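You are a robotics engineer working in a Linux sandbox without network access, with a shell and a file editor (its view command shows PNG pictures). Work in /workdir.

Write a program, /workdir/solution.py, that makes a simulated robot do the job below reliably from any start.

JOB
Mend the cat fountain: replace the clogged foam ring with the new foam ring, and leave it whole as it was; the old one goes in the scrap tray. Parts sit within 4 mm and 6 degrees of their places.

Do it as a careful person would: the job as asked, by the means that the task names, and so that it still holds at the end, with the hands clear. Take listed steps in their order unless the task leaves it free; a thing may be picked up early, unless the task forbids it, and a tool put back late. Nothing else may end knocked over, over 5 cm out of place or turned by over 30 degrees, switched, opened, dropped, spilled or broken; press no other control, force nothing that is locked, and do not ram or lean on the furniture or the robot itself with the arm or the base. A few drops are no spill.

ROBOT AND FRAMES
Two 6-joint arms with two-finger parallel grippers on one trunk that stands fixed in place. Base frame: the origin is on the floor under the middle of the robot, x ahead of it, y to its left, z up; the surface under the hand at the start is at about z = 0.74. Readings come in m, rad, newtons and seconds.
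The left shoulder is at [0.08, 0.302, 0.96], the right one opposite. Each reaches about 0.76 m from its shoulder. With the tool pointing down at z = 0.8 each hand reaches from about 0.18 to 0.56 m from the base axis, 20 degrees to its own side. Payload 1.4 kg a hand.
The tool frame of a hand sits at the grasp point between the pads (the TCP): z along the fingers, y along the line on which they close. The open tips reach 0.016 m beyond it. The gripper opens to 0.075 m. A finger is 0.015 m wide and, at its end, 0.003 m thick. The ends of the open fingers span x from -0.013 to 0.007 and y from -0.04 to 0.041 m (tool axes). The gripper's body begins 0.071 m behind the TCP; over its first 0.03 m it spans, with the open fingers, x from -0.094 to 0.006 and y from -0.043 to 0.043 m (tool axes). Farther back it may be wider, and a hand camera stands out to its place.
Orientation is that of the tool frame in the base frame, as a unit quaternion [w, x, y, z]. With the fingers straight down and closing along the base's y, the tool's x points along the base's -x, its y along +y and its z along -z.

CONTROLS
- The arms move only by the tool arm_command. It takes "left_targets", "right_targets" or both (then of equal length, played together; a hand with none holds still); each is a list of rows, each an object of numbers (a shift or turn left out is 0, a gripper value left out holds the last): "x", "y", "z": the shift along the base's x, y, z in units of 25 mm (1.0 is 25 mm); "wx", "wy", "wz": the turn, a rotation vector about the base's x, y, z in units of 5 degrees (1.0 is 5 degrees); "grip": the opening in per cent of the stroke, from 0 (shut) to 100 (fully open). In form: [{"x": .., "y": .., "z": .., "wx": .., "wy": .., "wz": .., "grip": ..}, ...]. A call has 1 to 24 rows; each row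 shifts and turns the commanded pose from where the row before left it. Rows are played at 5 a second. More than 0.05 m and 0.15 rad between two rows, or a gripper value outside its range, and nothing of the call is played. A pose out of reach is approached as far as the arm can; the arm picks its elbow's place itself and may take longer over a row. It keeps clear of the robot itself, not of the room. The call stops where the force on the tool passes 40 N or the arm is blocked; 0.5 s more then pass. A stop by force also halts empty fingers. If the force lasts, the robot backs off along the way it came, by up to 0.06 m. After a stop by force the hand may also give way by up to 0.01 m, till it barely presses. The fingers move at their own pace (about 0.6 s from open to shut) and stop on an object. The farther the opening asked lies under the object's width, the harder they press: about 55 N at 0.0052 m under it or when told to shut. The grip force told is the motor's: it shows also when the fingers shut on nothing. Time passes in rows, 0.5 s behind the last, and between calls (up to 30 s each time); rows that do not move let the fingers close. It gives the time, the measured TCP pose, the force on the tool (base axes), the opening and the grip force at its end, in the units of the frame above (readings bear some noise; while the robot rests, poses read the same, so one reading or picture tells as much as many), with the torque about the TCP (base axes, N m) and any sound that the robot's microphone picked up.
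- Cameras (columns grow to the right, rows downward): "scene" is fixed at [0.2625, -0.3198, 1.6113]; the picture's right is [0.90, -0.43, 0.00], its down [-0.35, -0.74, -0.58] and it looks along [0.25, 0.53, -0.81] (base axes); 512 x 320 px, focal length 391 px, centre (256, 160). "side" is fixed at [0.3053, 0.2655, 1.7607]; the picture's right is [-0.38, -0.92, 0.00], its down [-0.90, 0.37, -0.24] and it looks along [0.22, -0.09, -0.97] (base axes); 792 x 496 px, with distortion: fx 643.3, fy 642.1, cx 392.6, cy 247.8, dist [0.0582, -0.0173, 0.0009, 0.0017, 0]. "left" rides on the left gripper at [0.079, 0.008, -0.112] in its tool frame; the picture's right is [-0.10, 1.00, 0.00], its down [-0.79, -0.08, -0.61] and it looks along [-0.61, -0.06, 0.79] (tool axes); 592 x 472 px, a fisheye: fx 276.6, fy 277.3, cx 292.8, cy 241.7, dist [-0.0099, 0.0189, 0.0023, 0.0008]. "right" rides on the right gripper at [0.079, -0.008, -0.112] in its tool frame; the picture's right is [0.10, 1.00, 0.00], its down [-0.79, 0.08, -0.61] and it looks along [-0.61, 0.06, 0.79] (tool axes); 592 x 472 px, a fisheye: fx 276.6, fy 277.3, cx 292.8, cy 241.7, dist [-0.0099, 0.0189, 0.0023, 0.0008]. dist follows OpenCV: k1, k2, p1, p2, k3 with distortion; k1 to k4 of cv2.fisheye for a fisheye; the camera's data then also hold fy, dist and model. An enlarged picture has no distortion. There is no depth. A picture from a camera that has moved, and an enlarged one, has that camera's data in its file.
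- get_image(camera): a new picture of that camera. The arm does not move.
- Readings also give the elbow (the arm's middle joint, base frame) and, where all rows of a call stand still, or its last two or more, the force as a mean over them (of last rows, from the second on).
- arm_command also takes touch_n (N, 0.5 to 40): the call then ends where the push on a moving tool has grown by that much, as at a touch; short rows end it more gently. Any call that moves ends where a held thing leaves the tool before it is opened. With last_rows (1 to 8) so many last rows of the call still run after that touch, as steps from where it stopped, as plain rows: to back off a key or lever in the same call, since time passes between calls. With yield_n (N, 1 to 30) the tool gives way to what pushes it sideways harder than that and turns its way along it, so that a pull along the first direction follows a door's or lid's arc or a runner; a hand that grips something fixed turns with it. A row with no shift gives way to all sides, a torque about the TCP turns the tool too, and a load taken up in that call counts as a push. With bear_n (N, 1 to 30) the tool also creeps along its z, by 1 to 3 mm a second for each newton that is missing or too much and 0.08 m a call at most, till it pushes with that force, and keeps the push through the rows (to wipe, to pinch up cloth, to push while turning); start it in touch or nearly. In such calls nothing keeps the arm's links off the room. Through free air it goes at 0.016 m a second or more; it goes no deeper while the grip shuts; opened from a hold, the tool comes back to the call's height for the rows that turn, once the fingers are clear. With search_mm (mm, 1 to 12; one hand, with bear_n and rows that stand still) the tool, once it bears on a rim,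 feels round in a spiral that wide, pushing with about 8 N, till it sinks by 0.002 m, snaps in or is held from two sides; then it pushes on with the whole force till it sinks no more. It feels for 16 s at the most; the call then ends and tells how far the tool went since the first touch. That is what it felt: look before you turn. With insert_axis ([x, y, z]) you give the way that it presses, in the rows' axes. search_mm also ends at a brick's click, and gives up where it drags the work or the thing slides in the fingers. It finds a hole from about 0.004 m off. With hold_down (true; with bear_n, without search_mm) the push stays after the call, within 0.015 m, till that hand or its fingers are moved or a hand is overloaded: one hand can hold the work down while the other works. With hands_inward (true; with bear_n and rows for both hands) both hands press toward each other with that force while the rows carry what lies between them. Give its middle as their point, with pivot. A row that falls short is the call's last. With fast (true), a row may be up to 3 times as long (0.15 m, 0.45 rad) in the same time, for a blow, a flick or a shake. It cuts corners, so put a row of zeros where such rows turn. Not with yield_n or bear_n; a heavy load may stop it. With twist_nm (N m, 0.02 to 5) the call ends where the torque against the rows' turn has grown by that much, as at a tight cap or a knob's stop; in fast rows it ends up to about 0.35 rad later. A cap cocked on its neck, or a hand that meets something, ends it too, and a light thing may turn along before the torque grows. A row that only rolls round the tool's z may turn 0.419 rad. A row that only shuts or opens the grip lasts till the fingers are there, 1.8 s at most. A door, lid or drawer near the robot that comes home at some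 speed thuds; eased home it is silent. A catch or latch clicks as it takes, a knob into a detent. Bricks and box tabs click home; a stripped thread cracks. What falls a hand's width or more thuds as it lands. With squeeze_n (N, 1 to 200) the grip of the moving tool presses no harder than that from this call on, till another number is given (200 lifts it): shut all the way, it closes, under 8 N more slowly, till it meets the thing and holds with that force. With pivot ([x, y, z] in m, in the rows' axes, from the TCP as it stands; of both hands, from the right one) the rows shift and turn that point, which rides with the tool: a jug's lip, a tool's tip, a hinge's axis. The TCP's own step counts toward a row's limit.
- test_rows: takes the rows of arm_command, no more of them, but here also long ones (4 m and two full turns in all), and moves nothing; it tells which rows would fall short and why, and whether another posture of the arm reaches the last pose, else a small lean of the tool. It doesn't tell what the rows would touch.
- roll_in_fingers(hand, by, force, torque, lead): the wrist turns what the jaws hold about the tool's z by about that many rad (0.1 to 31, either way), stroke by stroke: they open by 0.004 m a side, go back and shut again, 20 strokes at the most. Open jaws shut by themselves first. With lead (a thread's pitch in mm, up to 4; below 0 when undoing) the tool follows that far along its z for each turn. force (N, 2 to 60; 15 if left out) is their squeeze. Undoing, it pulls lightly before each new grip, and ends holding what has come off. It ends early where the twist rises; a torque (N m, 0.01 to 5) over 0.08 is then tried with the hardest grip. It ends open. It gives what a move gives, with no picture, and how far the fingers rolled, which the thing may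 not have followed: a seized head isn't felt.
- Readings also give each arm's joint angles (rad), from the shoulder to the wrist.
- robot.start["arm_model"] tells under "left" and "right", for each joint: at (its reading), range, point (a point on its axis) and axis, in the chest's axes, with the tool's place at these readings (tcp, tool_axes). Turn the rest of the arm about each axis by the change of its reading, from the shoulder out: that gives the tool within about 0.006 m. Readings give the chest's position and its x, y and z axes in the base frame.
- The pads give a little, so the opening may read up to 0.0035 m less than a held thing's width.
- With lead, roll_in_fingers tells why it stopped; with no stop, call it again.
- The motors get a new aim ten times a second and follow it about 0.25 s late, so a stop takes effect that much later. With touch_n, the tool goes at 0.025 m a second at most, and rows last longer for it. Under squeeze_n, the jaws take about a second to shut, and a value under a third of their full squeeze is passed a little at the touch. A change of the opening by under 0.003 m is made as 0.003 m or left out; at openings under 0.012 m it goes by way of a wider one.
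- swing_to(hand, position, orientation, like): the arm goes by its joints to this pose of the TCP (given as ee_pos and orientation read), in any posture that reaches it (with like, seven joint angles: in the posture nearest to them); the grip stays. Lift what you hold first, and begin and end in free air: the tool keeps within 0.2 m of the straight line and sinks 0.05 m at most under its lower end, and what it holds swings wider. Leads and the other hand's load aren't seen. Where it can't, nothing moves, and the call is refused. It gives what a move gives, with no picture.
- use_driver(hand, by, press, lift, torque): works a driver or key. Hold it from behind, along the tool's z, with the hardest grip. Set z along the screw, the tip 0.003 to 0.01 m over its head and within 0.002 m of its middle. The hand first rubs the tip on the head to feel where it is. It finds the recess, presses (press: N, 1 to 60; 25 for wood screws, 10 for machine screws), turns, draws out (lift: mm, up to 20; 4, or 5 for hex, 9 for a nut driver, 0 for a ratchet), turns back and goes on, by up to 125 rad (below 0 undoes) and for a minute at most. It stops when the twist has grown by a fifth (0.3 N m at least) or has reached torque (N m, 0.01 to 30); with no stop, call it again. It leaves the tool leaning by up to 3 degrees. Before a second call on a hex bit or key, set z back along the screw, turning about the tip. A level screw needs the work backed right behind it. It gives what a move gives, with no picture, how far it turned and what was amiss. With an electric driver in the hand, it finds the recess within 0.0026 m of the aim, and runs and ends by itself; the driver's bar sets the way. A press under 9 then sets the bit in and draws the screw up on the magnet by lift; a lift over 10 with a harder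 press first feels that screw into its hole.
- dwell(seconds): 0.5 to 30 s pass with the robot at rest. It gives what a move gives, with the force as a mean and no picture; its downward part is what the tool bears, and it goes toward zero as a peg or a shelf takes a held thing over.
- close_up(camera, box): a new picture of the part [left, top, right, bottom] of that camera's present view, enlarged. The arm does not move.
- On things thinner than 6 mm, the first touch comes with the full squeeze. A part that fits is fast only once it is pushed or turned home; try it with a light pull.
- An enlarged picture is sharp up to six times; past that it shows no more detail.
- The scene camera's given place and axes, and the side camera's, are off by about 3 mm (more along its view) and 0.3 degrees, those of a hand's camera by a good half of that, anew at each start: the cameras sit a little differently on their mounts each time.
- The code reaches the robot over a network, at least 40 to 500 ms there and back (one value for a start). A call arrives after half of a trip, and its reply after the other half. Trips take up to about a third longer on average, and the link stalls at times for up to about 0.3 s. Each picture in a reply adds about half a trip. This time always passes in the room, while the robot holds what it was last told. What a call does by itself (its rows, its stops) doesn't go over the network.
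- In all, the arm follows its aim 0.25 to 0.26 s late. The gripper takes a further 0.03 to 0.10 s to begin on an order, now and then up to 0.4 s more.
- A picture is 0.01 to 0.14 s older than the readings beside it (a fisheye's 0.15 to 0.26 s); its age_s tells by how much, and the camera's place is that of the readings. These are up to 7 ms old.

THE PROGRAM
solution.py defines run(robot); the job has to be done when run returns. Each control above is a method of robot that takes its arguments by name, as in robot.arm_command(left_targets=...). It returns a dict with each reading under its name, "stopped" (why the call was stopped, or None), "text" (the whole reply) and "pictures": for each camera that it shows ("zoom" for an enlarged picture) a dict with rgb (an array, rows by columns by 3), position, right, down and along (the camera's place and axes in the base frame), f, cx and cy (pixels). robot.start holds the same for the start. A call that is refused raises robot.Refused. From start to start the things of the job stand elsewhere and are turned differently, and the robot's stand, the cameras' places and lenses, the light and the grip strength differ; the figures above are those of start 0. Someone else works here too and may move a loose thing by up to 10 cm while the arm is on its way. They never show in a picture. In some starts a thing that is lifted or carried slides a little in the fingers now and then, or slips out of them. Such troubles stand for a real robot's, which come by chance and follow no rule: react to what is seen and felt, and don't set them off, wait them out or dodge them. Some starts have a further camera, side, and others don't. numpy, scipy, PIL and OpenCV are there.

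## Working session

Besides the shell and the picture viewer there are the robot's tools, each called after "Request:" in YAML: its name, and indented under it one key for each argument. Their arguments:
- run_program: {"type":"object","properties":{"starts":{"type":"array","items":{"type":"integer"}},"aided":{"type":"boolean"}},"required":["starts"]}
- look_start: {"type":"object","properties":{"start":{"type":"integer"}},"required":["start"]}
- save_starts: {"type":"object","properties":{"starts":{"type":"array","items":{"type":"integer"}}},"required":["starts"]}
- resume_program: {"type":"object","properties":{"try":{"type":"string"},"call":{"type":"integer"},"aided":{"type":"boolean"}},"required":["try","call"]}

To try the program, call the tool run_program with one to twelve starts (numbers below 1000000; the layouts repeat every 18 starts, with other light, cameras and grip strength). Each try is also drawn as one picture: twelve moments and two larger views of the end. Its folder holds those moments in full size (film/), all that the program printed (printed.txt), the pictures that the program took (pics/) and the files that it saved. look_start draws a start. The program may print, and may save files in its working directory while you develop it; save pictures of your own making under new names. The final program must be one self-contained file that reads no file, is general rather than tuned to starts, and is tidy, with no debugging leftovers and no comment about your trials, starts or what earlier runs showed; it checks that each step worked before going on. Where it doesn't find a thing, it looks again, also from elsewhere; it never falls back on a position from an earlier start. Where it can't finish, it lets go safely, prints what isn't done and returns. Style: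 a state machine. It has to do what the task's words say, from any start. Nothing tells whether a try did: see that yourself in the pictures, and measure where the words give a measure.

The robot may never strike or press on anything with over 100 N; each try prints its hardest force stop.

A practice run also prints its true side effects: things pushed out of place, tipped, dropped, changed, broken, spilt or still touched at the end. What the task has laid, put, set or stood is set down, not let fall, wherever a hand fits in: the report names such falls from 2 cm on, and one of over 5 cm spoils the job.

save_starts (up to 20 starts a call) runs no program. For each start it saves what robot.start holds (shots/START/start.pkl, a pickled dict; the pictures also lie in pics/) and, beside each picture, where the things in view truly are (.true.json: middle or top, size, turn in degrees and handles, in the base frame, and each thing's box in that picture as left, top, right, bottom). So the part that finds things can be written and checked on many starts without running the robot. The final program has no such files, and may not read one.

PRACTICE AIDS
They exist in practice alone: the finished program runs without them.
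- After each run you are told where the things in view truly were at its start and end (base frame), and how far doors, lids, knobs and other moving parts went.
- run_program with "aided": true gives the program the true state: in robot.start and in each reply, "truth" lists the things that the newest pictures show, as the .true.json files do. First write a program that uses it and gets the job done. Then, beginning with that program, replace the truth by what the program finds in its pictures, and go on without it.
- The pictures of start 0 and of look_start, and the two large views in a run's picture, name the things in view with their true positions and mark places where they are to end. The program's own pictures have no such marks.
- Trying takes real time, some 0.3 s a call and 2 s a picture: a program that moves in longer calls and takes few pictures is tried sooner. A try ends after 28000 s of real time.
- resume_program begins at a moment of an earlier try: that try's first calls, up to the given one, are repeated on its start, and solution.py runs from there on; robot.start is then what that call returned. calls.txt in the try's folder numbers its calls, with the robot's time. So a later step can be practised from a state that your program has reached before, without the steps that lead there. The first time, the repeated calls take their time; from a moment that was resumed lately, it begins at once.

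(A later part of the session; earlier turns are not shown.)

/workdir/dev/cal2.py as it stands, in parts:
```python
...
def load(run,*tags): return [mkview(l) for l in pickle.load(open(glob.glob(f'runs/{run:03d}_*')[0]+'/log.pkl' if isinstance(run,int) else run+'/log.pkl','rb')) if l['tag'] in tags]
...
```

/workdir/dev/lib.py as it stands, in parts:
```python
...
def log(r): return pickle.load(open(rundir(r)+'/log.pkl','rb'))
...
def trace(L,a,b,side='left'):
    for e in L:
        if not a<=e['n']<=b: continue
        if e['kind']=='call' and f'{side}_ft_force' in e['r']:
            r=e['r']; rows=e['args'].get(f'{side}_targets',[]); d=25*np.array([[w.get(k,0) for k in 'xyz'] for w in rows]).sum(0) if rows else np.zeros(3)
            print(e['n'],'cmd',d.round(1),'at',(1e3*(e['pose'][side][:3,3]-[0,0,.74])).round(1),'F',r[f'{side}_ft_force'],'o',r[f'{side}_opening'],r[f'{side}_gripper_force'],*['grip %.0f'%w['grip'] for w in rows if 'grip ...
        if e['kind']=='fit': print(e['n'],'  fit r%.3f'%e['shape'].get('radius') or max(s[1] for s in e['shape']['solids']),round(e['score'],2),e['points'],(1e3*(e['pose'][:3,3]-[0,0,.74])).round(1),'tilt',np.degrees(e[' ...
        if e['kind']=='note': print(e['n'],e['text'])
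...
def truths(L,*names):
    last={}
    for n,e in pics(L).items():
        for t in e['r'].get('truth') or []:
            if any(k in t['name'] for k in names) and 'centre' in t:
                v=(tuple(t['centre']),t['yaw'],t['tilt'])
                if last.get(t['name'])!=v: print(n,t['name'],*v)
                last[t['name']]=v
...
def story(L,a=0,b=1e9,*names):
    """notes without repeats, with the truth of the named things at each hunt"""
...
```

Request:
run_program:
  starts: [3,12,13,16,17,10]
  aided: true

```text
start 3: the program ran to its end; ended at 525 s after 491 calls; force stops 0; side effects: none; picture: runs/025_start3/film.png
truly, at the start (base frame, m): cat fountain bowl middle [0.432, 0.141, 0.789], turned -41.0 degrees; new foam ring middle [0.553, -0.089, 0.754], turned -134.0 degrees; fountain top middle [0.432, 0.141, 0.812], turned -41.0 degrees; daisy spout middle [0.432, 0.141, 0.839], turned -41.0 degrees; scrap top [0.696, -0.025, 0.744], turned -45.0 degrees
truly, at the end (base frame, m): cat fountain bowl middle [0.431, 0.141, 0.789], turned -41.0 degrees; new foam ring middle [0.432, 0.141, 0.76], turned -155.0 degrees; carbon filter middle [0.431, 0.14, 0.787], turned -35.0 degrees; fountain top middle [0.432, 0.14, 0.812], turned -41.0 degrees; daisy spout middle [0.431, 0.141, 0.839], turned -41.0 degrees; clogged foam ring middle [0.671, -0.037, 0.758], turned -67.0 degrees; scrap top [0.693, -0.025, 0.744], turned -44.0 degrees; rain roof middle [0.074, 0.513, 0.758], turned 45.0 degrees; seed tube middle [0.127, 0.643, 0.79], turned 45.0 degrees
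truly, parts that move: mailer left inner wall turns from 90 (shut) to 0 (open) degrees: 0 at the start, 0 to 0 on the way, 0 at the end; mailer left wall top turns from 90 (shut) to 0 (open) degrees: -0 at the start, -0 to -0 on the way, -0 at the end; mailer left outer wall turns from 90 (shut) to 0 (open) degrees: 0 at the start, 0 to 0 on the way, 0 at the end
#186 take new ring TROUBLE the new ring is not found
The fountain is mended and the clogged ring is in the scrap tray.

start 12: the program ran to its end; ended at 721 s after 663 calls; force stops 0; side effects: none; picture: runs/025_start12/film.png
truly, at the start (base frame, m): cat fountain bowl middle [0.469, 0.206, 0.789], turned -107.0 degrees; new foam ring middle [0.399, -0.014, 0.754], turned -69.0 degrees; fountain top middle [0.469, 0.206, 0.812], turned -107.0 degrees; daisy spout middle [0.469, 0.206, 0.839], turned -107.0 degrees; scrap top [0.696, -0.025, 0.744], turned -45.0 degrees; rain roof middle [0.074, 0.513, 0.758], turned 45.0 degrees
truly, at the end (base frame, m): cat fountain bowl middle [0.468, 0.206, 0.789], turned -107.0 degrees; new foam ring middle [0.399, -0.019, 0.754], turned -71.0 degrees; carbon filter middle [0.492, 0.387, 0.751], turned -101.0 degrees; fountain top middle [0.41, 0.557, 0.75], turned -75.0 degrees; daisy spout middle [0.492, 0.043, 0.756], turned -145.0 degrees; clogged foam ring middle [0.584, 0.089, 0.754], turned -117.0 degrees; scrap top [0.696, -0.025, 0.744], turned -45.0 degrees; rain roof middle [0.074, 0.513, 0.758], turned 45.0 degrees; seed tube middle [0.127, 0.643, 0.79], turned 45.0 degrees; eye nut middle [-0.06, 0.492, 0.761], turned 45.0 degrees
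#120 take filter TROUBLE  1 (left hand): the held thing left the tool; the commanded 
#120 recover filter TROUBLE the filter is not found
#245 fit new ring TROUBLE the new ring is not found
#277 fit new ring TROUBLE the new ring is not found
#309 fit new ring TROUBLE the new ring is not found
#344 fit new ring TROUBLE the new ring is not found
Given up, because the new ring is not found. Not done: fit the new ring, fit the filter, fit the top, fit the daisy, press the daisy home, scrap the clogged ring.

start 13: the program ran to its end; ended at 565 s after 474 calls; force stops 0; side effects: none; picture: runs/025_start13/film.png
truly, at the start (base frame, m): cat fountain bowl middle [0.432, 0.09, 0.789], turned -92.0 degrees; new foam ring middle [0.543, -0.111, 0.754], turned -109.0 degrees; fountain top middle [0.432, 0.09, 0.812], turned -92.0 degrees; daisy spout middle [0.432, 0.09, 0.839], turned -92.0 degrees; scrap top [0.696, -0.025, 0.744], turned -45.0 degrees; leaflet middle [0.621, 0.356, 0.873], turned -59.0 degrees
truly, at the end (base frame, m): cat fountain bowl middle [0.432, 0.09, 0.789], turned -92.0 degrees; new foam ring middle [0.432, 0.089, 0.76], turned -133.0 degrees; fountain top middle [0.432, 0.089, 0.812], turned -95.0 degrees; daisy spout middle [0.432, 0.09, 0.839], turned -94.0 degrees; clogged foam ring middle [0.673, -0.036, 0.758], turned -114.0 degrees; scrap top [0.692, -0.025, 0.744], turned -47.0 degrees; rain roof middle [0.074, 0.513, 0.758], turned 45.0 degrees; seed tube middle [0.127, 0.643, 0.79], turned 45.0 degrees; leaflet middle [0.621, 0.356, 0.873], turned -59.0 degrees
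truly, parts that move: mailer left inner wall turns from 90 (shut) to 0 (open) degrees: 0 at the start, 0 to 0 on the way, 0 at the end; mailer left wall top turns from 90 (shut) to 0 (open) degrees: -0 at the start, -0 to -0 on the way, -0 at the end; mailer left outer wall turns from 90 (shut) to 0 (open) degrees: 0 at the start, 0 to 0 on the way, 0 at the end; mailer left back ear turns from 90 (shut) to 0 (open) degrees: 0 at the start, 0 to 0 on the way, 0 at the end
The fountain is mended and the clogged ring is in the scrap tray.

start 16: the program ran to its end; ended at 932 s after 687 calls; force stops 0; side effects: none; picture: runs/025_start16/film.png
truly, at the start (base frame, m): cat fountain bowl middle [0.506, 0.28, 0.789], turned -47.0 degrees; new foam ring middle [0.308, 0.217, 0.754], turned -64.0 degrees; fountain top middle [0.506, 0.28, 0.812], turned -47.0 degrees; daisy spout middle [0.506, 0.28, 0.839], turned -47.0 degrees; scrap top [0.475, -0.01, 0.744], turned -90.0 degrees; label middle [0.429, -0.2, 0.815], turned -90.0 degrees; mailer left inner wall middle [0.39, -0.346, 0.741], turned to 0.0 degrees (shut 90.0, open 0.0); mailer left wall top middle [0.39, -0.385, 0.741], turned to -0.0 degrees (shut 90.0, open 0.0); label feeder middle [0.466, -0.2, 0.777], turned -90.0 degrees; mailer left outer wall middle [0.39, -0.425, 0.741], turned to 0.0 degrees (shut 90.0, open 0.0); mailer left back ear middle [0.487, -0.437, 0.741], turned to 0.0 degrees (shut 90.0, open 0.0); mailer left front ear middle [0.293, -0.437, 0.741], turned to -0.0 degrees (shut 90.0, open 0.0); mailer left lid wing middle [0.585, -0.446, 0.741], turned to 0.0 degrees (shut 90.0, open 0.0); mailer middle [0.39, -0.56, 0.741], turned -90.0 degrees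; mailer back wall middle [0.488, -0.56, 0.741], turned to -0.0 degrees (shut 90.0, open 0.0); mailer front wall middle [0.292, -0.56, 0.741], turned to 0.0 degrees (shut 90.0, open 0.0)
truly, at the end (base frame, m): cat fountain bowl middle [0.506, 0.275, 0.789], turned -47.0 degrees; new foam ring middle [0.507, 0.276, 0.76], turned -49.0 degrees; carbon filter middle [0.506, 0.276, 0.787], turned -44.0 degrees; fountain top middle [0.507, 0.276, 0.812], turned -47.0 degrees; daisy spout middle [0.506, 0.275, 0.839], turned -48.0 degrees; clogged foam ring middle [0.484, -0.017, 0.758], turned -81.0 degrees; scrap top [0.478, -0.013, 0.744], turned -90.0 degrees; mailer left front ear middle [0.293, -0.437, 0.741], turned to -0.0 degrees (shut 90.0, open 0.0); mailer left inner wall middle [0.39, -0.346, 0.741], turned to 0.0 degrees (shut 90.0, open 0.0); mailer left wall top middle [0.39, -0.385, 0.741], turned to -0.0 degrees (shut 90.0, open 0.0); mailer left outer wall middle [0.39, -0.425, 0.741], turned to 0.0 degrees (shut 90.0, open 0.0); label middle [0.429, -0.2, 0.815], turned -90.0 degrees; mailer front wall middle [0.292, -0.56, 0.741], turned to 0.0 degrees (shut 90.0, open 0.0); mailer middle [0.39, -0.56, 0.741], turned -90.0 degrees; label feeder middle [0.466, -0.2, 0.777], turned -90.0 degrees; mailer left back ear middle [0.487, -0.437, 0.741], turned to 0.0 degrees (shut 90.0, open 0.0)
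truly, parts that move: mailer left inner wall turns from 90 (shut) to 0 (open) degrees: 0 at the start, 0 to 0 on the way, 0 at the end; mailer left wall top turns from 90 (shut) to 0 (open) degrees: -0 at the start, -0 to -0 on the way, -0 at the end; mailer left outer wall turns from 90 (shut) to 0 (open) degrees: 0 at the start, 0 to 0 on the way, 0 at the end; mailer left back ear turns from 90 (shut) to 0 (open) degrees: 0 at the start, 0 to 0 on the way, 0 at the end; mailer left front ear turns from 90 (shut) to 0 (open) degrees: -0 at the start, -0 to -0 on the way, -0 at the end; mailer left lid wing turns from 90 (shut) to 0 (open) degrees: 0 at the start, 0 to 0 on the way, 0 at the end; mailer back wall turns from 90 (shut) to 0 (open) degrees: -0 at the start, -0 to -0 on the way, -0 at the end; mailer front wall turns from 90 (shut) to 0 (open) degrees: 0 at the start, 0 to 0 on the way, 0 at the end
#70 park daisy TROUBLE the daisy is not found
#97 take daisy TROUBLE no way was found to move the daisy
#112 take daisy TROUBLE no way was found to move the daisy
#131 take daisy TROUBLE no way was found to move the daisy
#156 take daisy TROUBLE no way was found to move the daisy
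#174 take daisy TROUBLE no way was found to move the daisy
The fountain is mended and the clogged ring is in the scrap tray.

start 17: the program ran to its end; ended at 434 s after 443 calls; force stops 1, the hardest at 40 N; side effects: none; picture: runs/025_start17/film.png
truly, at the start (base frame, m): cat fountain bowl middle [0.551, 0.154, 0.789], turned -42.0 degrees; new foam ring middle [0.337, -0.013, 0.754], turned -10.0 degrees; fountain top middle [0.551, 0.154, 0.812], turned -42.0 degrees; daisy spout middle [0.551, 0.154, 0.839], turned -42.0 degrees; scrap top [0.497, -0.097, 0.744], turned -109.0 degrees; eye nut middle [0.356, 0.69, 0.761], turned 0.0 degrees; scrap tray middle [0.497, -0.097, 0.752], turned -109.0 degrees; rain roof middle [0.465, 0.61, 0.758], turned 0.0 degrees
truly, at the end (base frame, m): cat fountain bowl middle [0.551, 0.153, 0.789], turned -42.0 degrees; new foam ring middle [0.552, 0.153, 0.76], turned 21.0 degrees; carbon filter middle [0.552, 0.152, 0.787], turned -42.0 degrees; fountain top middle [0.551, 0.152, 0.812], turned -43.0 degrees; daisy spout middle [0.551, 0.153, 0.839], turned -42.0 degrees; clogged foam ring middle [0.506, -0.103, 0.758], turned -68.0 degrees; scrap top [0.498, -0.098, 0.744], turned -109.0 degrees; label middle [0.479, -0.4, 0.815], turned -90.0 degrees; label feeder middle [0.516, -0.4, 0.777], turned -90.0 degrees; mailer left inner wall middle [0.44, -0.546, 0.741], turned to 0.0 degrees (shut 90.0, open 0.0); mailer left front ear middle [0.343, -0.637, 0.741], turned to -0.0 degrees (shut 90.0, open 0.0); mailer left wall top middle [0.44, -0.585, 0.741], turned to -0.0 degrees (shut 90.0, open 0.0); mailer left outer wall middle [0.44, -0.625, 0.741], turned to 0.0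 degrees (shut 90.0, open 0.0); rain roof middle [0.465, 0.61, 0.758], turned 0.0 degrees; eye nut middle [0.356, 0.69, 0.761], turned 0.0 degrees
truly, parts that move: mailer left inner wall turns from 90 (shut) to 0 (open) degrees: 0 at the start, 0 to 0 on the way, 0 at the end; mailer left front ear turns from 90 (shut) to 0 (open) degrees: -0 at the start, -0 to -0 on the way, -0 at the end; mailer left wall top turns from 90 (shut) to 0 (open) degrees: -0 at the start, -0 to -0 on the way, -0 at the end; mailer left outer wall turns from 90 (shut) to 0 (open) degrees: 0 at the start, 0 to 0 on the way, 0 at the end
#245 fit filter TROUBLE  4 (left hand): the held thing left the tool; the commanded 
#245 recover filter TROUBLE the filter is not found
The fountain is mended and the clogged ring is in the scrap tray.

start 10: the program ran to its end; ended at 617 s after 459 calls; force stops 0; side effects: none; picture: runs/025_start10/film.png
truly, at the start (base frame, m): cat fountain bowl middle [0.537, 0.163, 0.789], turned -65.0 degrees; new foam ring middle [0.431, -0.03, 0.754], turned 63.0 degrees; fountain top middle [0.537, 0.163, 0.812], turned -65.0 degrees; daisy spout middle [0.537, 0.163, 0.839], turned -65.0 degrees; scrap top [0.525, -0.16, 0.744], turned -90.0 degrees; scrap tray middle [0.525, -0.16, 0.752], turned -90.0 degrees; label middle [0.479, -0.35, 0.815], turned -90.0 degrees; label feeder middle [0.516, -0.35, 0.777], turned -90.0 degrees
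truly, at the end (base frame, m): cat fountain bowl middle [0.535, 0.163, 0.789], turned -65.0 degrees; new foam ring middle [0.537, 0.164, 0.76], turned 89.0 degrees; carbon filter middle [0.535, 0.164, 0.787], turned -66.0 degrees; fountain top middle [0.535, 0.164, 0.812], turned -66.0 degrees; daisy spout middle [0.535, 0.163, 0.839], turned -65.0 degrees; clogged foam ring middle [0.517, -0.149, 0.758], turned -47.0 degrees; scrap top [0.525, -0.159, 0.744], turned -90.0 degrees; label middle [0.479, -0.35, 0.815], turned -90.0 degrees; mailer left front ear middle [0.343, -0.587, 0.741], turned to -0.0 degrees (shut 90.0, open 0.0); mailer left inner wall middle [0.44, -0.496, 0.741], turned to 0.0 degrees (shut 90.0, open 0.0); label feeder middle [0.516, -0.35, 0.777], turned -90.0 degrees; mailer left wall top middle [0.44, -0.535, 0.741], turned to -0.0 degrees (shut 90.0, open 0.0); mailer left outer wall middle [0.44, -0.575, 0.741], turned to 0.0 degrees (shut 90.0, open 0.0); scrap tray middle [0.525, -0.159, 0.752], turned -90.0 degrees
truly, parts that move: mailer left front ear turns from 90 (shut) to 0 (open) degrees: -0 at the start, -0 to -0 on the way, -0 at the end; mailer left inner wall turns from 90 (shut) to 0 (open) degrees: 0 at the start, 0 to 0 on the way, 0 at the end; mailer left wall top turns from 90 (shut) to 0 (open) degrees: -0 at the start, -0 to -0 on the way, -0 at the end; mailer left outer wall turns from 90 (shut) to 0 (open) degrees: 0 at the start, 0 to 0 on the way, 0 at the end; mailer left back ear turns from 90 (shut) to 0 (open) degrees: 0 at the start, 0 to 0 on the way, 0 at the end
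#84 take top TROUBLE  1 (left hand): the held thing left the tool; the commanded 
#84 recover top TROUBLE the top is not found
#233 take new ring TROUBLE the new ring is not found
The fountain is mended and the clogged ring is in the scrap tray.
```

```bash
cd /workdir
cat > /tmp/q.py <<'E'
exec(open('/workdir/dev/lib.py').read())
L=log('25:12'); story(L,100,350,'ring'); trace(L,222,246)
E
python3 /tmp/q.py 2>&1 | cut -c1-170
```

```text
  #120 stopped in row 1 (left hand): the held thing left the tool; the commanded pose is now the measured one 
#120 take filter TROUBLE  1 (left hand): the held thing left the tool; the commanded  
take filter #105-120 t147 cpu0.8 left l20 [0.47 0.39] 
#120 recover filter TROUBLE the filter is not found 
  hunt #137 0.18 n305 at [0.532 0.234 0.8  ] tilt 63 [0.18, 0.19, 0.19] [([0.399, -0.014, 0.754], 0)]
  hunt #139 0.16 n496 at [0.497 0.032 0.808] tilt 62 [0.15, 0.14, 0.13] [([0.399, -0.014, 0.754], 0)]
  hunt #141 0.20 n546 at [0.423 0.255 0.816] tilt 35 [0.21, 0.18, 0.19] [([0.399, -0.014, 0.754], 0)]
  hunt #143 0.24 n364 at [0.462 0.509 0.818] tilt 53 [0.19, 0.19, 0.17] [([0.399, -0.014, 0.754], 0)]
  hunt #145 0.83 n245 at [0.454 0.208 0.789] tilt 0 [0.83, 0.83, 0.83] [([0.399, -0.014, 0.754], 0)]
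take filter #145-166 t205 cpu1.1 left l20 [0.47 0.39] 
take clogged ring #181-204 t246 cpu2.3 left l20 [0.57 0.09] 
take new ring #223-242 t281 cpu1.2 left l20 [0.4535 0.2072] 
#245 fit new ring TROUBLE the new ring is not found 
  hunt #258 0.73 n384 at [ 0.384 -0.014  0.758] tilt 1 [0.73, 0.73, 0.73] [([0.399, -0.012, 0.754], 0), ([0.584, 0.089, 0.754], 0)]
take new ring #258-274 t315 cpu1.3 left l20 [0.454  0.2069] 
#277 fit new ring TROUBLE the new ring is not found 
  hunt #290 0.74 n388 at [ 0.384 -0.017  0.758] tilt 1 [0.74, 0.74, 0.74] [([0.399, -0.015, 0.754], 0), ([0.584, 0.089, 0.754], 0)]
take new ring #290-306 t348 cpu1.3 left l20 [0.4542 0.2068] 
#309 fit new ring TROUBLE the new ring is not found 
  hunt #322 0.74 n390 at [ 0.385 -0.017  0.757] tilt 1 [0.74, 0.74, 0.74] [([0.399, -0.015, 0.754], 0), ([0.584, 0.089, 0.754], 0)]
take new ring #322-341 t385 cpu1.3 left l20 [0.4544 0.2067] 
#344 fit new ring TROUBLE the new ring is not found 
222 cmd [ 2.2 -0.9 20.2] at [569.5  89.9  76.4] F [0.5, -0.8, -1.2] o 0.0746 0.1 
223   fit r0.029 0.74 640 [570.7  89.    1.5] tilt [0.4 0.3] moved [ 2.4 -1.1 -0.9]
223 park clogged ring #204-223 t264 cpu0.7 
223 STATE take new ring
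224 cmd [0 0 0] at [569.6  89.8  76.9] F [0.1, 0.9, -1.2] o 0.0746 0.1 grip 100 
225 cmd [-195.8 -108.3   -9.9] at [374.7 -14.4  68.7] F [3.5, -2.3, -0.9] o 0.0746 0.1 
226   fit r0.029 0.77 702 [385.4 -14.4   5.8] tilt [0.1 0.4] moved [0.5 0.1 3.5]
227 cmd [ 4.4 -0.6 -6.2] at [379.9 -17.6  68.2] F [2.7, -2.5, -0.5] o 0.0746 0.1 
228 cmd [-0.6  2.4 -6.7] at [379.  -15.9  65.2] F [-3.1, 3.8, -0.2] o 0.0746 0.1 
229   fit r0.029 0.78 690 [386.4 -13.    4.1] tilt [0.2 0.3] moved [1.  1.6 1.9]
230 cmd [  1.4   2.3 -10.1] at [382.8 -14.3  56.7] F [-2.2, 3.1, 0.8] o 0.0746 0.1 
231 cmd [ -2.6   0.4 -10.2] at [379.1 -12.8  46.8] F [-0.6, 1.4, 1.2] o 0.0746 0.0 
232 cmd [ 1.1 -1.1 -9.9] at [380.8 -12.7  36. ] F [-2.2, 1.4, 1.6] o 0.0746 0.1 
233 cmd [-0.7 -1.1 -2.9] at [381.2 -16.2  33.9] F [1.9, -1.5, -0.2] o 0.0746 0.0 
234 cmd [-0.9  2.4  1.1] at [379.3 -11.8  32.1] F [-2.4, 0.7, 0.7] o 0.0746 0.0 
235 cmd [ 0.8 -2.   3.2] at [380.2 -14.   32.7] F [2.0, -1.6, -0.1] o 0.0746 0.1 
236 cmd [0 0 0] at [379.  -14.   32.3] F [-1.6, 2.6, 1.0] o 0.0565 0.0 grip 75 
237 cmd [-0.1  0.  10. ] at [375.9 -10.4  32.7] F [-0.7, -0.5, -1.9] o 0.0565 0.0 
238 cmd [ 2.8 -3.6 10.3] at [379.  -14.   43.5] F [-1.5, 1.0, -1.4] o 0.0565 0.1 
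239 cmd [-0.1  0.  10. ] at [379.4 -13.9  53.3] F [0.3, -0.2, -1.2] o 0.0565 0.0 
240 cmd [-0.5 -0.1  5.9] at [378.9 -13.5  59.5] F [1.6, -0.8, -2.0] o 0.0565 0.1 
241   fit r0.029 0.21 608 [384.5 -13.1  33.1] tilt [1.3 0.5] moved [-1.7 -0.4  2. ]
242   fit r0.029 0.75 511 [384.4 -13.2   5.5] tilt [0.4 0.4] moved [ -1.9  -0.5 -25.6]
242 take new ring #223-242 t281 cpu1.2 left l20 [0.4535 0.2072]
242 STATE fit new ring
243 cmd [ 74.8 230.3 114.3] at [449.5 204.7 179.2] F [-0.7, -0.1, -1.1] o 0.0565 0.1 
244   fit r0.029 0.11 637 [459.8 210.6 133. ] tilt [-2.   0.8] moved [5.  7.7 7.8]
245   fit r0.029 0.13 495 [459.3 210.7 133.3] tilt [-1.8  0.8] moved [4.4 7.9 8.1]
245 #245 fit new ring TROUBLE the new ring is not found
245 fit new ring #242-245 t286 cpu0.5 
245 STATE recover new ring
246 cmd [0 0 0] at [449.7 204.1 179.7] F [0.5, -0.1, -0.4] o 0.0746 0.0 grip 100 
246 recover new ring #245-246 t288 cpu0.0 
246 STATE search new ring
```

```bash
cd /workdir; cat > /tmp/q.py <<'E'
exec(open('/workdir/dev/lib.py').read())
for d in sorted(glob.glob('/workdir/runs/0[12][0-9]_start*/log.pkl')):
    if int(d.split('/')[3][:3]) not in (18,19,20,22,25): continue
    L=pickle.load(open(d,'rb')); C=[e for e in L if e['kind']=='call' and e['name']=='arm_command']; out=[]
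    for i,e in enumerate(C):
        for side in ('left','right'):
            rows=e['args'].get(side+'_targets',[])
            if rows and abs(rows[0].get('grip',0)-74.67)<.5:
                out.append('%s %.1f/%.1f>%.1f/%.1f'%(side[0],1e3*e['r'][side+'_opening'],e['r'][side+'_gripper_force'],1e3*C[min(i+4,len(C)-1)]['r'][side+'_opening'],C[min(i+4,len(C)-1)]['r'][side+'_gripper_force']))
    print(d.split('/')[3],'open %.1f'%(1e3*C[20]['r']['right_opening']),*out[:5])
E
python3 /tmp/q.py 2>&1 | cut -c1-170; cat src/c_view.py | sed -n 95,276p
```

```text
018_start0 open 75.0 l 55.9/0.9>55.9/0.9
018_start1 open 75.0 l 56.1/0.5>56.1/0.3
019_start2 open 74.9 l 56.0/0.4>56.3/1.1
019_start3 open 75.1
019_start4 open 75.0 l 54.6/0.1>54.6/0.7
019_start5 open 75.0 l 55.9/1.0>55.9/0.5
019_start6 open 74.9 l 55.9/0.4>55.9/0.8
019_start7 open 74.9 l 56.1/0.6>56.1/0.7
020_start10 open 75.0 l 56.1/0.6>56.1/0.3
020_start3 open 75.1 l 56.0/0.4>56.0/0.9
020_start5 open 75.0 l 55.8/0.5>55.8/0.4
020_start8 open 75.1 l 55.8/0.8>55.8/0.6
022_start11 open 75.1 l 56.2/0.5>56.2/0.3
022_start12 open 75.0
022_start13 open 75.0
022_start14 open 75.0 l 56.0/0.5>56.0/0.8
022_start15 open 74.9 l 56.2/0.6>56.2/0.0
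022_start3 open 75.1 l 56.0/0.3>56.0/0.5 r 56.3/1.1>56.3/0.7
022_start8 open 75.1 l 55.8/1.1>55.8/0.7 r 56.1/0.9>56.1/0.4
022_start9 open 75.1 l 56.1/0.5>56.1/0.7
025_start10 open 75.0 l 55.8/0.8>55.8/1.1
025_start12 open 75.0 l 56.5/0.0>56.5/0.1 l 56.5/0.2>56.5/0.0 l 56.5/0.1>56.5/0.0 l 56.5/0.0>56.5/0.1 l 56.5/0.1>56.5/0.1
025_start13 open 75.0 r 56.3/1.6>56.3/0.8 l 56.3/0.1>56.1/1.0 r 56.1/1.0>56.1/0.5
025_start16 open 75.0 l 55.7/0.8>55.7/0.9
025_start17 open 75.2 l 55.6/0.8>55.6/0.9
025_start3 open 75.1 l 56.0/1.0>56.0/0.6 r 56.3/0.9>56.0/0.7
    return cv2.remap(image, pixels[..., 0], pixels[..., 1], cv2.INTER_LINEAR, borderMode=cv2.BORDER_CONSTANT)


def behind_solids(solids, points, eye, skin=3e-4):
    """Which points are hidden from the eye by hollow cylinders that stand on the z axis."""
    ray = eye - points
    rise = np.where(abs(ray[:, 2]) < 1e-9, 1e-9, ray[:, 2])
    nearest = -(points[:, :2] * ray[:, :2]).sum(1) / ((ray[:, :2] ** 2).sum(1) + 1e-12)
    hidden = np.zeros(len(points), bool)
    for inner, outer, foot, top in solids:
        a, b = (foot + skin - points[:, 2]) / rise, (top - skin - points[:, 2]) / rise
        first, last = np.maximum(np.minimum(a, b), 0), np.minimum(np.maximum(a, b), 1)
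        r0, r1, least = (lengths(points[:, :2] + t[:, None] * ray[:, :2])
                         for t in (first, last, np.clip(nearest, first, last)))
        hidden |= (last > first) & (least < outer - skin) & (np.maximum(r0, r1) > inner + skin)
    return hidden


def shape_screen(shape, pose, skin=-0.001):
    """A test for what a shape hides."""
    back = inverse(pose)
    return lambda points, eye: behind_solids(shape.solids, carry(back, points), carry(back, eye), skin)


def gripper_screen(tool, opening):
    """A test for what the fingers and the gripper's body hide."""
    half, back = opening / 2, inverse(tool)
    hulls = [np.array([[1, 0, 0, 0.008], [0, 0, 1, 0.018], [-1, 0, 0.72, 0.019], [0, -side, 0, 0.001 - half],
                       [0, side, 0.33, half + 0.0105], [0, 0, -1, 0.08]]) for side in (1, -1)]
    hulls.append(np.array([[1, 0, 0, 0.01], [-1, 0, 0, 0.1], [0, 1, 0, 0.06], [0, -1, 0, 0.06],
                           [0, 0, 1, -0.052], [0, 0, -1, 0.25]]))

    def hides(points, eye):
        points = carry(back, points)
        ray = carry(back, eye) - points
        hidden = np.zeros(len(points), bool)
        for hull in hulls:
            slope = ray @ hull[:, :3].T
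            t = (hull[:, 3] - points @ hull[:, :3].T) / np.where(abs(slope) < 1e-12, 1e-12, slope)
            hidden |= np.where(slope < 0, t, 0).max(1).clip(0) < np.where(slope >= 0, t, 1).min(1).clip(None, 1)
        return hidden
    return hides


def outline(view, shape, pose, spacing=5):
    """The shape's visible edge points: their places, their pixels and their normals in the picture."""
    eye = carry(inverse(pose), view.eye)
    step = spacing * norm(eye) / view.lens['f']
    points, tangents = [], []
    for radius, height in shape.circles:
        points.append(circle(radius, height, int(np.clip(2 * np.pi * radius / step, 20, 400))))
        tangents.append(np.cross(UP, points[-1]) / radius)
    for radius, foot, top in shape.walls:
        if norm(eye[:2]) > 1.1 * radius:
            count = max(2, int((top - foot) / step))
            z = foot + (top - foot) * (np.arange(count) + 0.5) / count
            for a in bearing(eye) + np.array([1, -1]) * np.arccos(radius / norm(eye[:2])):
                points.append(np.c_[0 * z + radius * np.cos(a), 0 * z + radius * np.sin(a), z])
                tangents.append(np.tile(UP, (count, 1)))
    if shape.rim:
        rim, outward = (a[::max(1, round(step / RIM_STEP))] for a in (shape.rim.points, shape.rim.outward))
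        facing = ((eye - rim) * outward).sum(1) > 0
        for height, in_sight in ((shape.rim.top, eye[2] > shape.rim.top), (shape.rim.foot, eye[2] < shape.rim.foot)):
            points.append(rim[facing | in_sight] + height * UP)
            tangents.append(np.cross(UP, outward[facing | in_sight]))
    points, tangents = np.vstack(points), np.vstack(tangents) @ pose[:3, :3].T
    seen = ~behind_solids(shape.solids, points, eye)
    points = carry(pose, points)
    seen &= view.sees(points)
    return (points[seen],) + pixel_normals(view, points[seen], tangents[seen])


def pixel_normals(view, points, tangents):
    pixels = view.project(points)
    along = unit(view.project(points + 1e-4 * tangents) - pixels)
    return pixels, np.c_[-along[:, 1], along[:, 0]]


def robust_step(view, points, pixels, normals, motions, width, prior, pull):
    """The mix of the motions that best lays the points on edges; also the match's score and weight."""
    offset, clarity = view.nearest_edges(pixels, normals, width)
    slope = np.stack([((view.project(points + 1e-5 * m) - pixels) * normals).sum(1) / 1e-5 for m in motions], 1)
    step = np.zeros(len(motions))
    for scale in (width / 2, width / 3, width / 4, width / 4):
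        weight = 0.5 * (clarity / (1 + ((offset - slope @ step) / scale) ** 2)) ** 2
        information = slope.T @ (weight[:, None] * slope)
        step = np.linalg.solve(information + prior, slope.T @ (weight * offset) + prior @ pull)
    return step, float(np.mean(clarity * np.exp(-0.5 * (offset - slope @ step) ** 2))), information


@dataclass
class Fit:
    pose: np.ndarray
    score: float = 0.0
    points: int = 0
    information: np.ndarray = None


def refine(view, shape, pose, expected, slack, widths=(6, 4, 3, 2, 2)):
    """Slide and tilt a pose onto the picture's edges; slack is how far (m, m, m, rad) it may be from expected."""
    prior = np.diag(np.r_[slack, slack[3], 0.3] ** -2.0)
    for width in widths:
        points, pixels, normals = outline(view, shape, pose)
        if len(points) < 15:
            return Fit(pose)
        centre = pose[:3, 3]
        axes = np.vstack([unit(expected[:3, :2].T), pose[:3, 2] * bool(shape.rim)])
        motions = [*np.eye(3), *(np.cross(axis, points - centre) for axis in axes)]
        pull = np.r_[expected[:3, 3] - centre, axes[:2] @ np.cross(pose[:3, 2], expected[:3, 2]), 0]
        step, score, information = robust_step(view, points, pixels, normals, motions, width, prior, pull)
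        pose = shifted(about(centre, turn(step[3:] @ axes)) @ pose, step[:3])
    return Fit(pose, score, len(points), information[:5, :5])


def candidates(view, shape, pose, reach, scales):
    """Fits near a pose, by sliding the shape's outline over the picture by up to reach (m); the best first."""
    ray = carry(pose, shape.middle) - view.eye
    span = int(np.clip(reach * view.lens['f'] / norm(ray) / 2, 2, 90))
    maps = [np.pad(m, span + 1) for m in view.oriented_edges()]
    found = []
    for scale in scales:
        trial = shifted(pose, (scale - 1) * ray)
        _, pixels, normals = outline(view, shape, trial)
        if len(pixels) < 15:
            continue
        votes = np.zeros((2 * span + 1, 2 * span + 1), np.float32)
        directions = np.round(np.arctan2(normals[:, 1], normals[:, 0]) / np.pi * 12).astype(int) % 12
        for (x, y), direction in zip(np.round(pixels / 2).astype(int) + 1, directions):
            votes += maps[direction][y:y + 2 * span + 1, x:x + 2 * span + 1]
        centre = view.eye + scale * ray
        slope = (view.project(centre + 1e-5 * np.cross(np.eye(3), scale * ray)) - view.project(centre)).T / 1e-5
        peaks = sorted(zip(*np.nonzero(votes == cv2.dilate(votes, np.ones((5, 5))))), key=lambda p: -votes[p])
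        for y, x in peaks[:2]:
            swing = turn(np.linalg.pinv(slope, 1e-3) @ (2 * np.array([x - span, y - span])))
            found.append(Fit(about(view.eye, swing) @ trial, votes[y, x] / len(pixels), len(pixels)))
    return sorted(found, key=lambda fit: -fit.score)


def locate(view, shape, expected, reach, slack):
    """The best fit of a shape within reach of where it is expected."""
    spread = min(2.5 * slack[2] / norm(expected[:3, 3] - view.eye), 0.09)
    scales = 1 + np.arange(-int(spread / 0.022), int(spread / 0.022) + 1) * 0.022
    starts = [expected] + [fit.pose for fit in candidates(view, shape, expected, reach, scales)[:5]]
    if shape is DAISY.shape:
        starts = [start @ frame(turn(k * EIGHTH / 4 * UP)) for start in starts[:4] for k in (0, -1, 1, 2)]
    return max((refine(view, shape, start, expected, slack) for start in starts), key=lambda fit: fit.score)


def hunt(view, shape, guesses, reach, depth):
    """The best fits of a shape that is turned as one of the guesses, within reach aside and depth along the view."""
    distance = norm(guesses[0][:3, 3] - view.eye)
    coarse = view.reduced(min(40 * distance / (shape.radius * view.lens['f']), 1))
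    scales = 1 + 0.05 * np.arange(-round(depth / distance / 0.05), round(depth / distance / 0.05) + 1)
    slack = np.array([0.01, 0.01, 0.008, 0.2])
    fits = [fit for guess in guesses for fit in candidates(coarse, shape, guess, reach, scales)[:2]]
    fits = [refine(coarse, shape, fit.pose, fit.pose, slack, (3, 2, 2)) for fit in weightiest(fits, 60)]
    return weightiest([locate(view, shape, fit.pose, 0.004, slack / 2) for fit in weightiest(fits, 8)], 8)


def weightiest(fits, count):
    """The fits that explain most: a high score on many points."""
    return sorted(fits, key=lambda fit: -(fit.score - 0.15) * np.sqrt(fit.points))[:count]


def finger_offset(view, tool):
    """How far, in tool axes, the hand camera sits from its given place, from the open fingers' outline."""
    edges = [np.linspace(a, b, 5, endpoint=False) * [1, side, 1]
             for line in FINGER_OUTLINE for a, b in zip(line[:-1], line[1:]) for side in (1, -1)]
    points = carry(tool, np.vstack(edges))
    tangents = np.vstack([np.tile(unit(e[1] - e[0]), (len(e), 1)) for e in edges]) @ tool[:3, :3].T
    best = (0.0, np.zeros(3))
    for start in np.vstack([np.zeros(3), 0.003 * np.eye(3), -0.003 * np.eye(3)]):
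        shift = start
        for width in (8, 5, 3, 2, 2):
            pixels, normals = pixel_normals(view, points + shift, tangents)
            step, score, _ = robust_step(view, points + shift, pixels, normals, np.eye(3), width,
                                         np.eye(3) / 0.003 ** 2, -shift)
            shift = shift + step
        best = max(best, (score, -shift @ tool[:3, :3]), key=lambda b: b[0])
    return best
```

```bash
cd /workdir; cat > /tmp/q.py <<'E'
exec(open('/workdir/dev/lib.py').read())
L=log('25:16'); story(L,30,420,'daisy'); truths(L,'daisy','bowl')
L=log('25:17'); story(L,230,450,'filter')
E
python3 /tmp/q.py 2>&1 | cut -c1-170
```

```text
  #33  heard: pop 
loosen daisy #15-35 t60 cpu2.1  
take daisy #35-51 t82 cpu1.9 left l20 [0.36  0.325] 
#70 park daisy TROUBLE the daisy is not found 
  hunt #87 0.43 n234 at [0.373 0.324 0.749] tilt 116 [0.36, 0.32, 0.3] [([0.371, 0.324, 0.758], 54)]
  hunt #89 0.56 n95 at [0.466 0.235 0.771] tilt 81 [0.5, 0.46, 0.46] [([0.371, 0.324, 0.758], 54)]
  hunt #91 0.00 n0 at [0.575 0.35  0.752] tilt 0 [] [([0.371, 0.324, 0.758], 54)]
  hunt #93 0.82 n40 at [0.501 0.347 0.764] tilt 83 [0.67, 0.61, 0.42] [([0.371, 0.324, 0.758], 54)]
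  hunt #95 0.45 n252 at [0.332 0.236 0.773] tilt 58 [0.43, 0.23, 0.23] [([0.371, 0.324, 0.758], 54)]
  hunt #97 0.53 n90 at [0.574 0.275 0.828] tilt 46 [0.53, 0.51, 0.48] [([0.371, 0.324, 0.758], 54)]
#97 take daisy TROUBLE no way was found to move the daisy 
  hunt #110 0.43 n235 at [0.372 0.326 0.75 ] tilt 115 [0.41, 0.31, 0.27] [([0.371, 0.324, 0.758], 54)]
  hunt #112 0.58 n94 at [0.465 0.236 0.772] tilt 82 [0.52, 0.46, 0.47] [([0.371, 0.324, 0.758], 54)]
#112 take daisy TROUBLE no way was found to move the daisy 
  hunt #127 0.45 n234 at [0.373 0.326 0.75 ] tilt 116 [0.41, 0.37, 0.27] [([0.371, 0.324, 0.758], 54)]
  hunt #129 0.00 n0 at [0.605 0.295 0.753] tilt 0 [] [([0.371, 0.324, 0.758], 54)]
  hunt #131 0.54 n104 at [0.444 0.29  0.769] tilt 64 [0.53, 0.5, 0.51] [([0.371, 0.324, 0.758], 54)]
#131 take daisy TROUBLE no way was found to move the daisy 
  hunt #146 0.44 n232 at [0.373 0.325 0.75 ] tilt 116 [0.42, 0.34, 0.25] [([0.371, 0.324, 0.758], 54)]
  hunt #148 0.21 n90 at [0.56  0.358 0.779] tilt 54 [0.15, 0.0, 0.0] [([0.371, 0.324, 0.758], 54)]
  hunt #150 0.55 n95 at [0.449 0.283 0.76 ] tilt 62 [0.5, 0.45, 0.43] [([0.371, 0.324, 0.758], 54)]
  hunt #152 0.00 n0 at [0.605 0.295 0.753] tilt 0 [] [([0.371, 0.324, 0.758], 54)]
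  hunt #154 0.46 n64 at [0.581 0.333 0.845] tilt 133 [0.4, 0.4, 0.39] [([0.371, 0.324, 0.758], 54)]
  hunt #156 0.34 n249 at [0.338 0.237 0.764] tilt 58 [0.29, 0.25, 0.22] [([0.371, 0.324, 0.758], 54)]
#156 take daisy TROUBLE no way was found to move the daisy 
  hunt #170 0.42 n230 at [0.372 0.324 0.75 ] tilt 115 [0.4, 0.3, 0.28] [([0.371, 0.324, 0.758], 54)]
  hunt #172 0.21 n23 at [0.56  0.354 0.753] tilt 75 [0.0, 0.0, 0.0] [([0.371, 0.324, 0.758], 54)]
  hunt #174 0.82 n99 at [0.471 0.227 0.78 ] tilt 83 [0.83, 0.52, 0.48] [([0.371, 0.324, 0.758], 54)]
#174 take daisy TROUBLE no way was found to move the daisy 
  hunt #189 0.42 n235 at [0.372 0.324 0.751] tilt 115 [0.39, 0.36, 0.31] [([0.371, 0.324, 0.758], 54)]
  hunt #191 0.61 n94 at [0.467 0.231 0.774] tilt 83 [0.46, 0.5, 0.47] [([0.371, 0.324, 0.758], 54)]
  hunt #193 0.70 n64 at [0.5   0.343 0.755] tilt 82 [0.41, 0.41, 0.73] [([0.371, 0.324, 0.758], 54)]
  hunt #195 0.28 n230 at [0.517 0.392 0.751] tilt 112 [0.27, 0.2, 0.17] [([0.371, 0.324, 0.758], 54)]
  hunt #197 0.50 n90 at [0.569 0.271 0.831] tilt 45 [0.49, 0.65, 0.4] [([0.371, 0.324, 0.758], 54)]
#197 take daisy TROUBLE no way was found to move the daisy 
  hunt #210 0.43 n231 at [0.372 0.326 0.751] tilt 115 [0.41, 0.34, 0.28] [([0.371, 0.324, 0.758], 54)]
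  hunt #212 0.59 n94 at [0.466 0.232 0.773] tilt 82 [0.52, 0.5, 0.48] [([0.371, 0.324, 0.758], 54)]
#212 take daisy TROUBLE no way was found to move the daisy 
  hunt #227 0.44 n232 at [0.372 0.325 0.751] tilt 116 [0.42, 0.37, 0.3] [([0.371, 0.324, 0.758], 54)]
  hunt #229 0.65 n91 at [0.467 0.232 0.773] tilt 82 [0.47, 0.5, 0.49] [([0.371, 0.324, 0.758], 54)]
  hunt #231 0.00 n0 at [0.605 0.29  0.755] tilt 0 [] [([0.371, 0.324, 0.758], 54)]
  hunt #233 0.00 n0 at [0.524 0.353 0.766] tilt 90 [0.0, 0.0, 0.0] [([0.371, 0.324, 0.758], 54)]
  hunt #235 0.50 n90 at [0.57  0.268 0.831] tilt 45 [0.48, 0.39, 0.38] [([0.371, 0.324, 0.758], 54)]
  hunt #237 0.34 n250 at [0.332 0.242 0.776] tilt 59 [0.28, 0.23, 0.22] [([0.371, 0.324, 0.758], 54)]
#237 take daisy TROUBLE no way was found to move the daisy 
  hunt #251 0.52 n238 at [0.383 0.326 0.756] tilt 54 [0.43, 0.35, 0.34] [([0.371, 0.324, 0.758], 54)]
take daisy #251-268 t443 cpu1.7 left l60 [0.3478 0.3391] 
  hunt #297 0.61 n171 at [0.346 0.336 0.755] tilt 0 [0.6, 0.56, 0.56] [([0.332, 0.335, 0.756], 0)]
take top #297-316 t500 cpu1.2 left l20 [0.35  0.605] 
#356 take filter TROUBLE something holds the hand down 
take filter #331-356 t550 cpu0.8 left l20 [0.45 0.45] 
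  hunt #372 0.28 n497 at [0.586 0.336 0.803] tilt 29 [0.27, 0.23, 0.23] [([0.332, 0.335, 0.756], 0)]
  hunt #374 0.40 n377 at [0.363 0.339 0.782] tilt 64 [0.4, 0.19, 0.17] [([0.332, 0.335, 0.756], 0)]
  hunt #376 0.18 n479 at [0.537 0.355 0.787] tilt 63 [0.17, 0.15, 0.15] [([0.332, 0.335, 0.756], 0)]
  hunt #378 0.23 n535 at [0.469 0.233 0.802] tilt 60 [0.24, 0.23, 0.21] [([0.332, 0.335, 0.756], 0)]
  hunt #380 0.83 n244 at [0.522 0.279 0.788] tilt 0 [0.83, 0.83, 0.83] [([0.332, 0.335, 0.756], 0)]
take filter #380-401 t610 cpu1.0 left l20 [0.45 0.45] 
1 cat fountain bowl (0.506, 0.28, 0.789) -47.0 0
1 daisy spout (0.506, 0.28, 0.839) -47.0 0
38 daisy spout (0.506, 0.28, 0.84) -48.0 0
51 daisy spout (0.506, 0.28, 0.875) -49.0 0
53 daisy spout (0.348, 0.323, 0.806) -62.0 2
69 daisy spout (0.371, 0.324, 0.758) -70.0 54
174 cat fountain bowl (0.505, 0.277, 0.789) -47.0 0
268 daisy spout (0.37, 0.324, 0.784) -70.0 54
270 daisy spout (0.339, 0.339, 0.802) -30.0 11
286 daisy spout (0.332, 0.335, 0.756) -36.0 0
361 cat fountain bowl (0.507, 0.275, 0.789) -47.0 0
442 cat fountain bowl (0.506, 0.275, 0.789) -47.0 0
610 daisy spout (0.332, 0.336, 0.782) -36.0 0
612 daisy spout (0.51, 0.281, 0.881) -47.0 1
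617 daisy spout (0.507, 0.275, 0.86) -47.0 0
629 daisy spout (0.505, 0.274, 0.859) -48.0 1
651 daisy spout (0.506, 0.275, 0.84) -47.0 0
684 daisy spout (0.506, 0.275, 0.839) -48.0 0
take filter #226-244 t250 cpu1.0 left l20 [0.57   0.1509] 
  #245 stopped in row 4 (left hand): the held thing left the tool; the commanded pose is now the measured one 
#245 fit filter TROUBLE  4 (left hand): the held thing left the tool; the commanded  
#245 recover filter TROUBLE the filter is not found 
  hunt #260 0.81 n470 at [0.497 0.313 0.75 ] tilt 0 [0.81, 0.81, 0.81] [([0.477, 0.314, 0.751], 0)]
take filter #260-275 t278 cpu0.9 left l20 [0.57   0.1509] 
take top #309-323 t321 cpu1.0 left l20 [0.5698 0.1496] 
take daisy #355-370 t364 cpu1.4 left l20 [0.5703 0.1489] 
  #434 stopped in row 2 (left hand): the force on the tool passed its limit at 40 N (the readings are from after the stop); the co 
press  #410-437 t425 cpu1.0  
check  #437-443 t434 cpu1.7  
```

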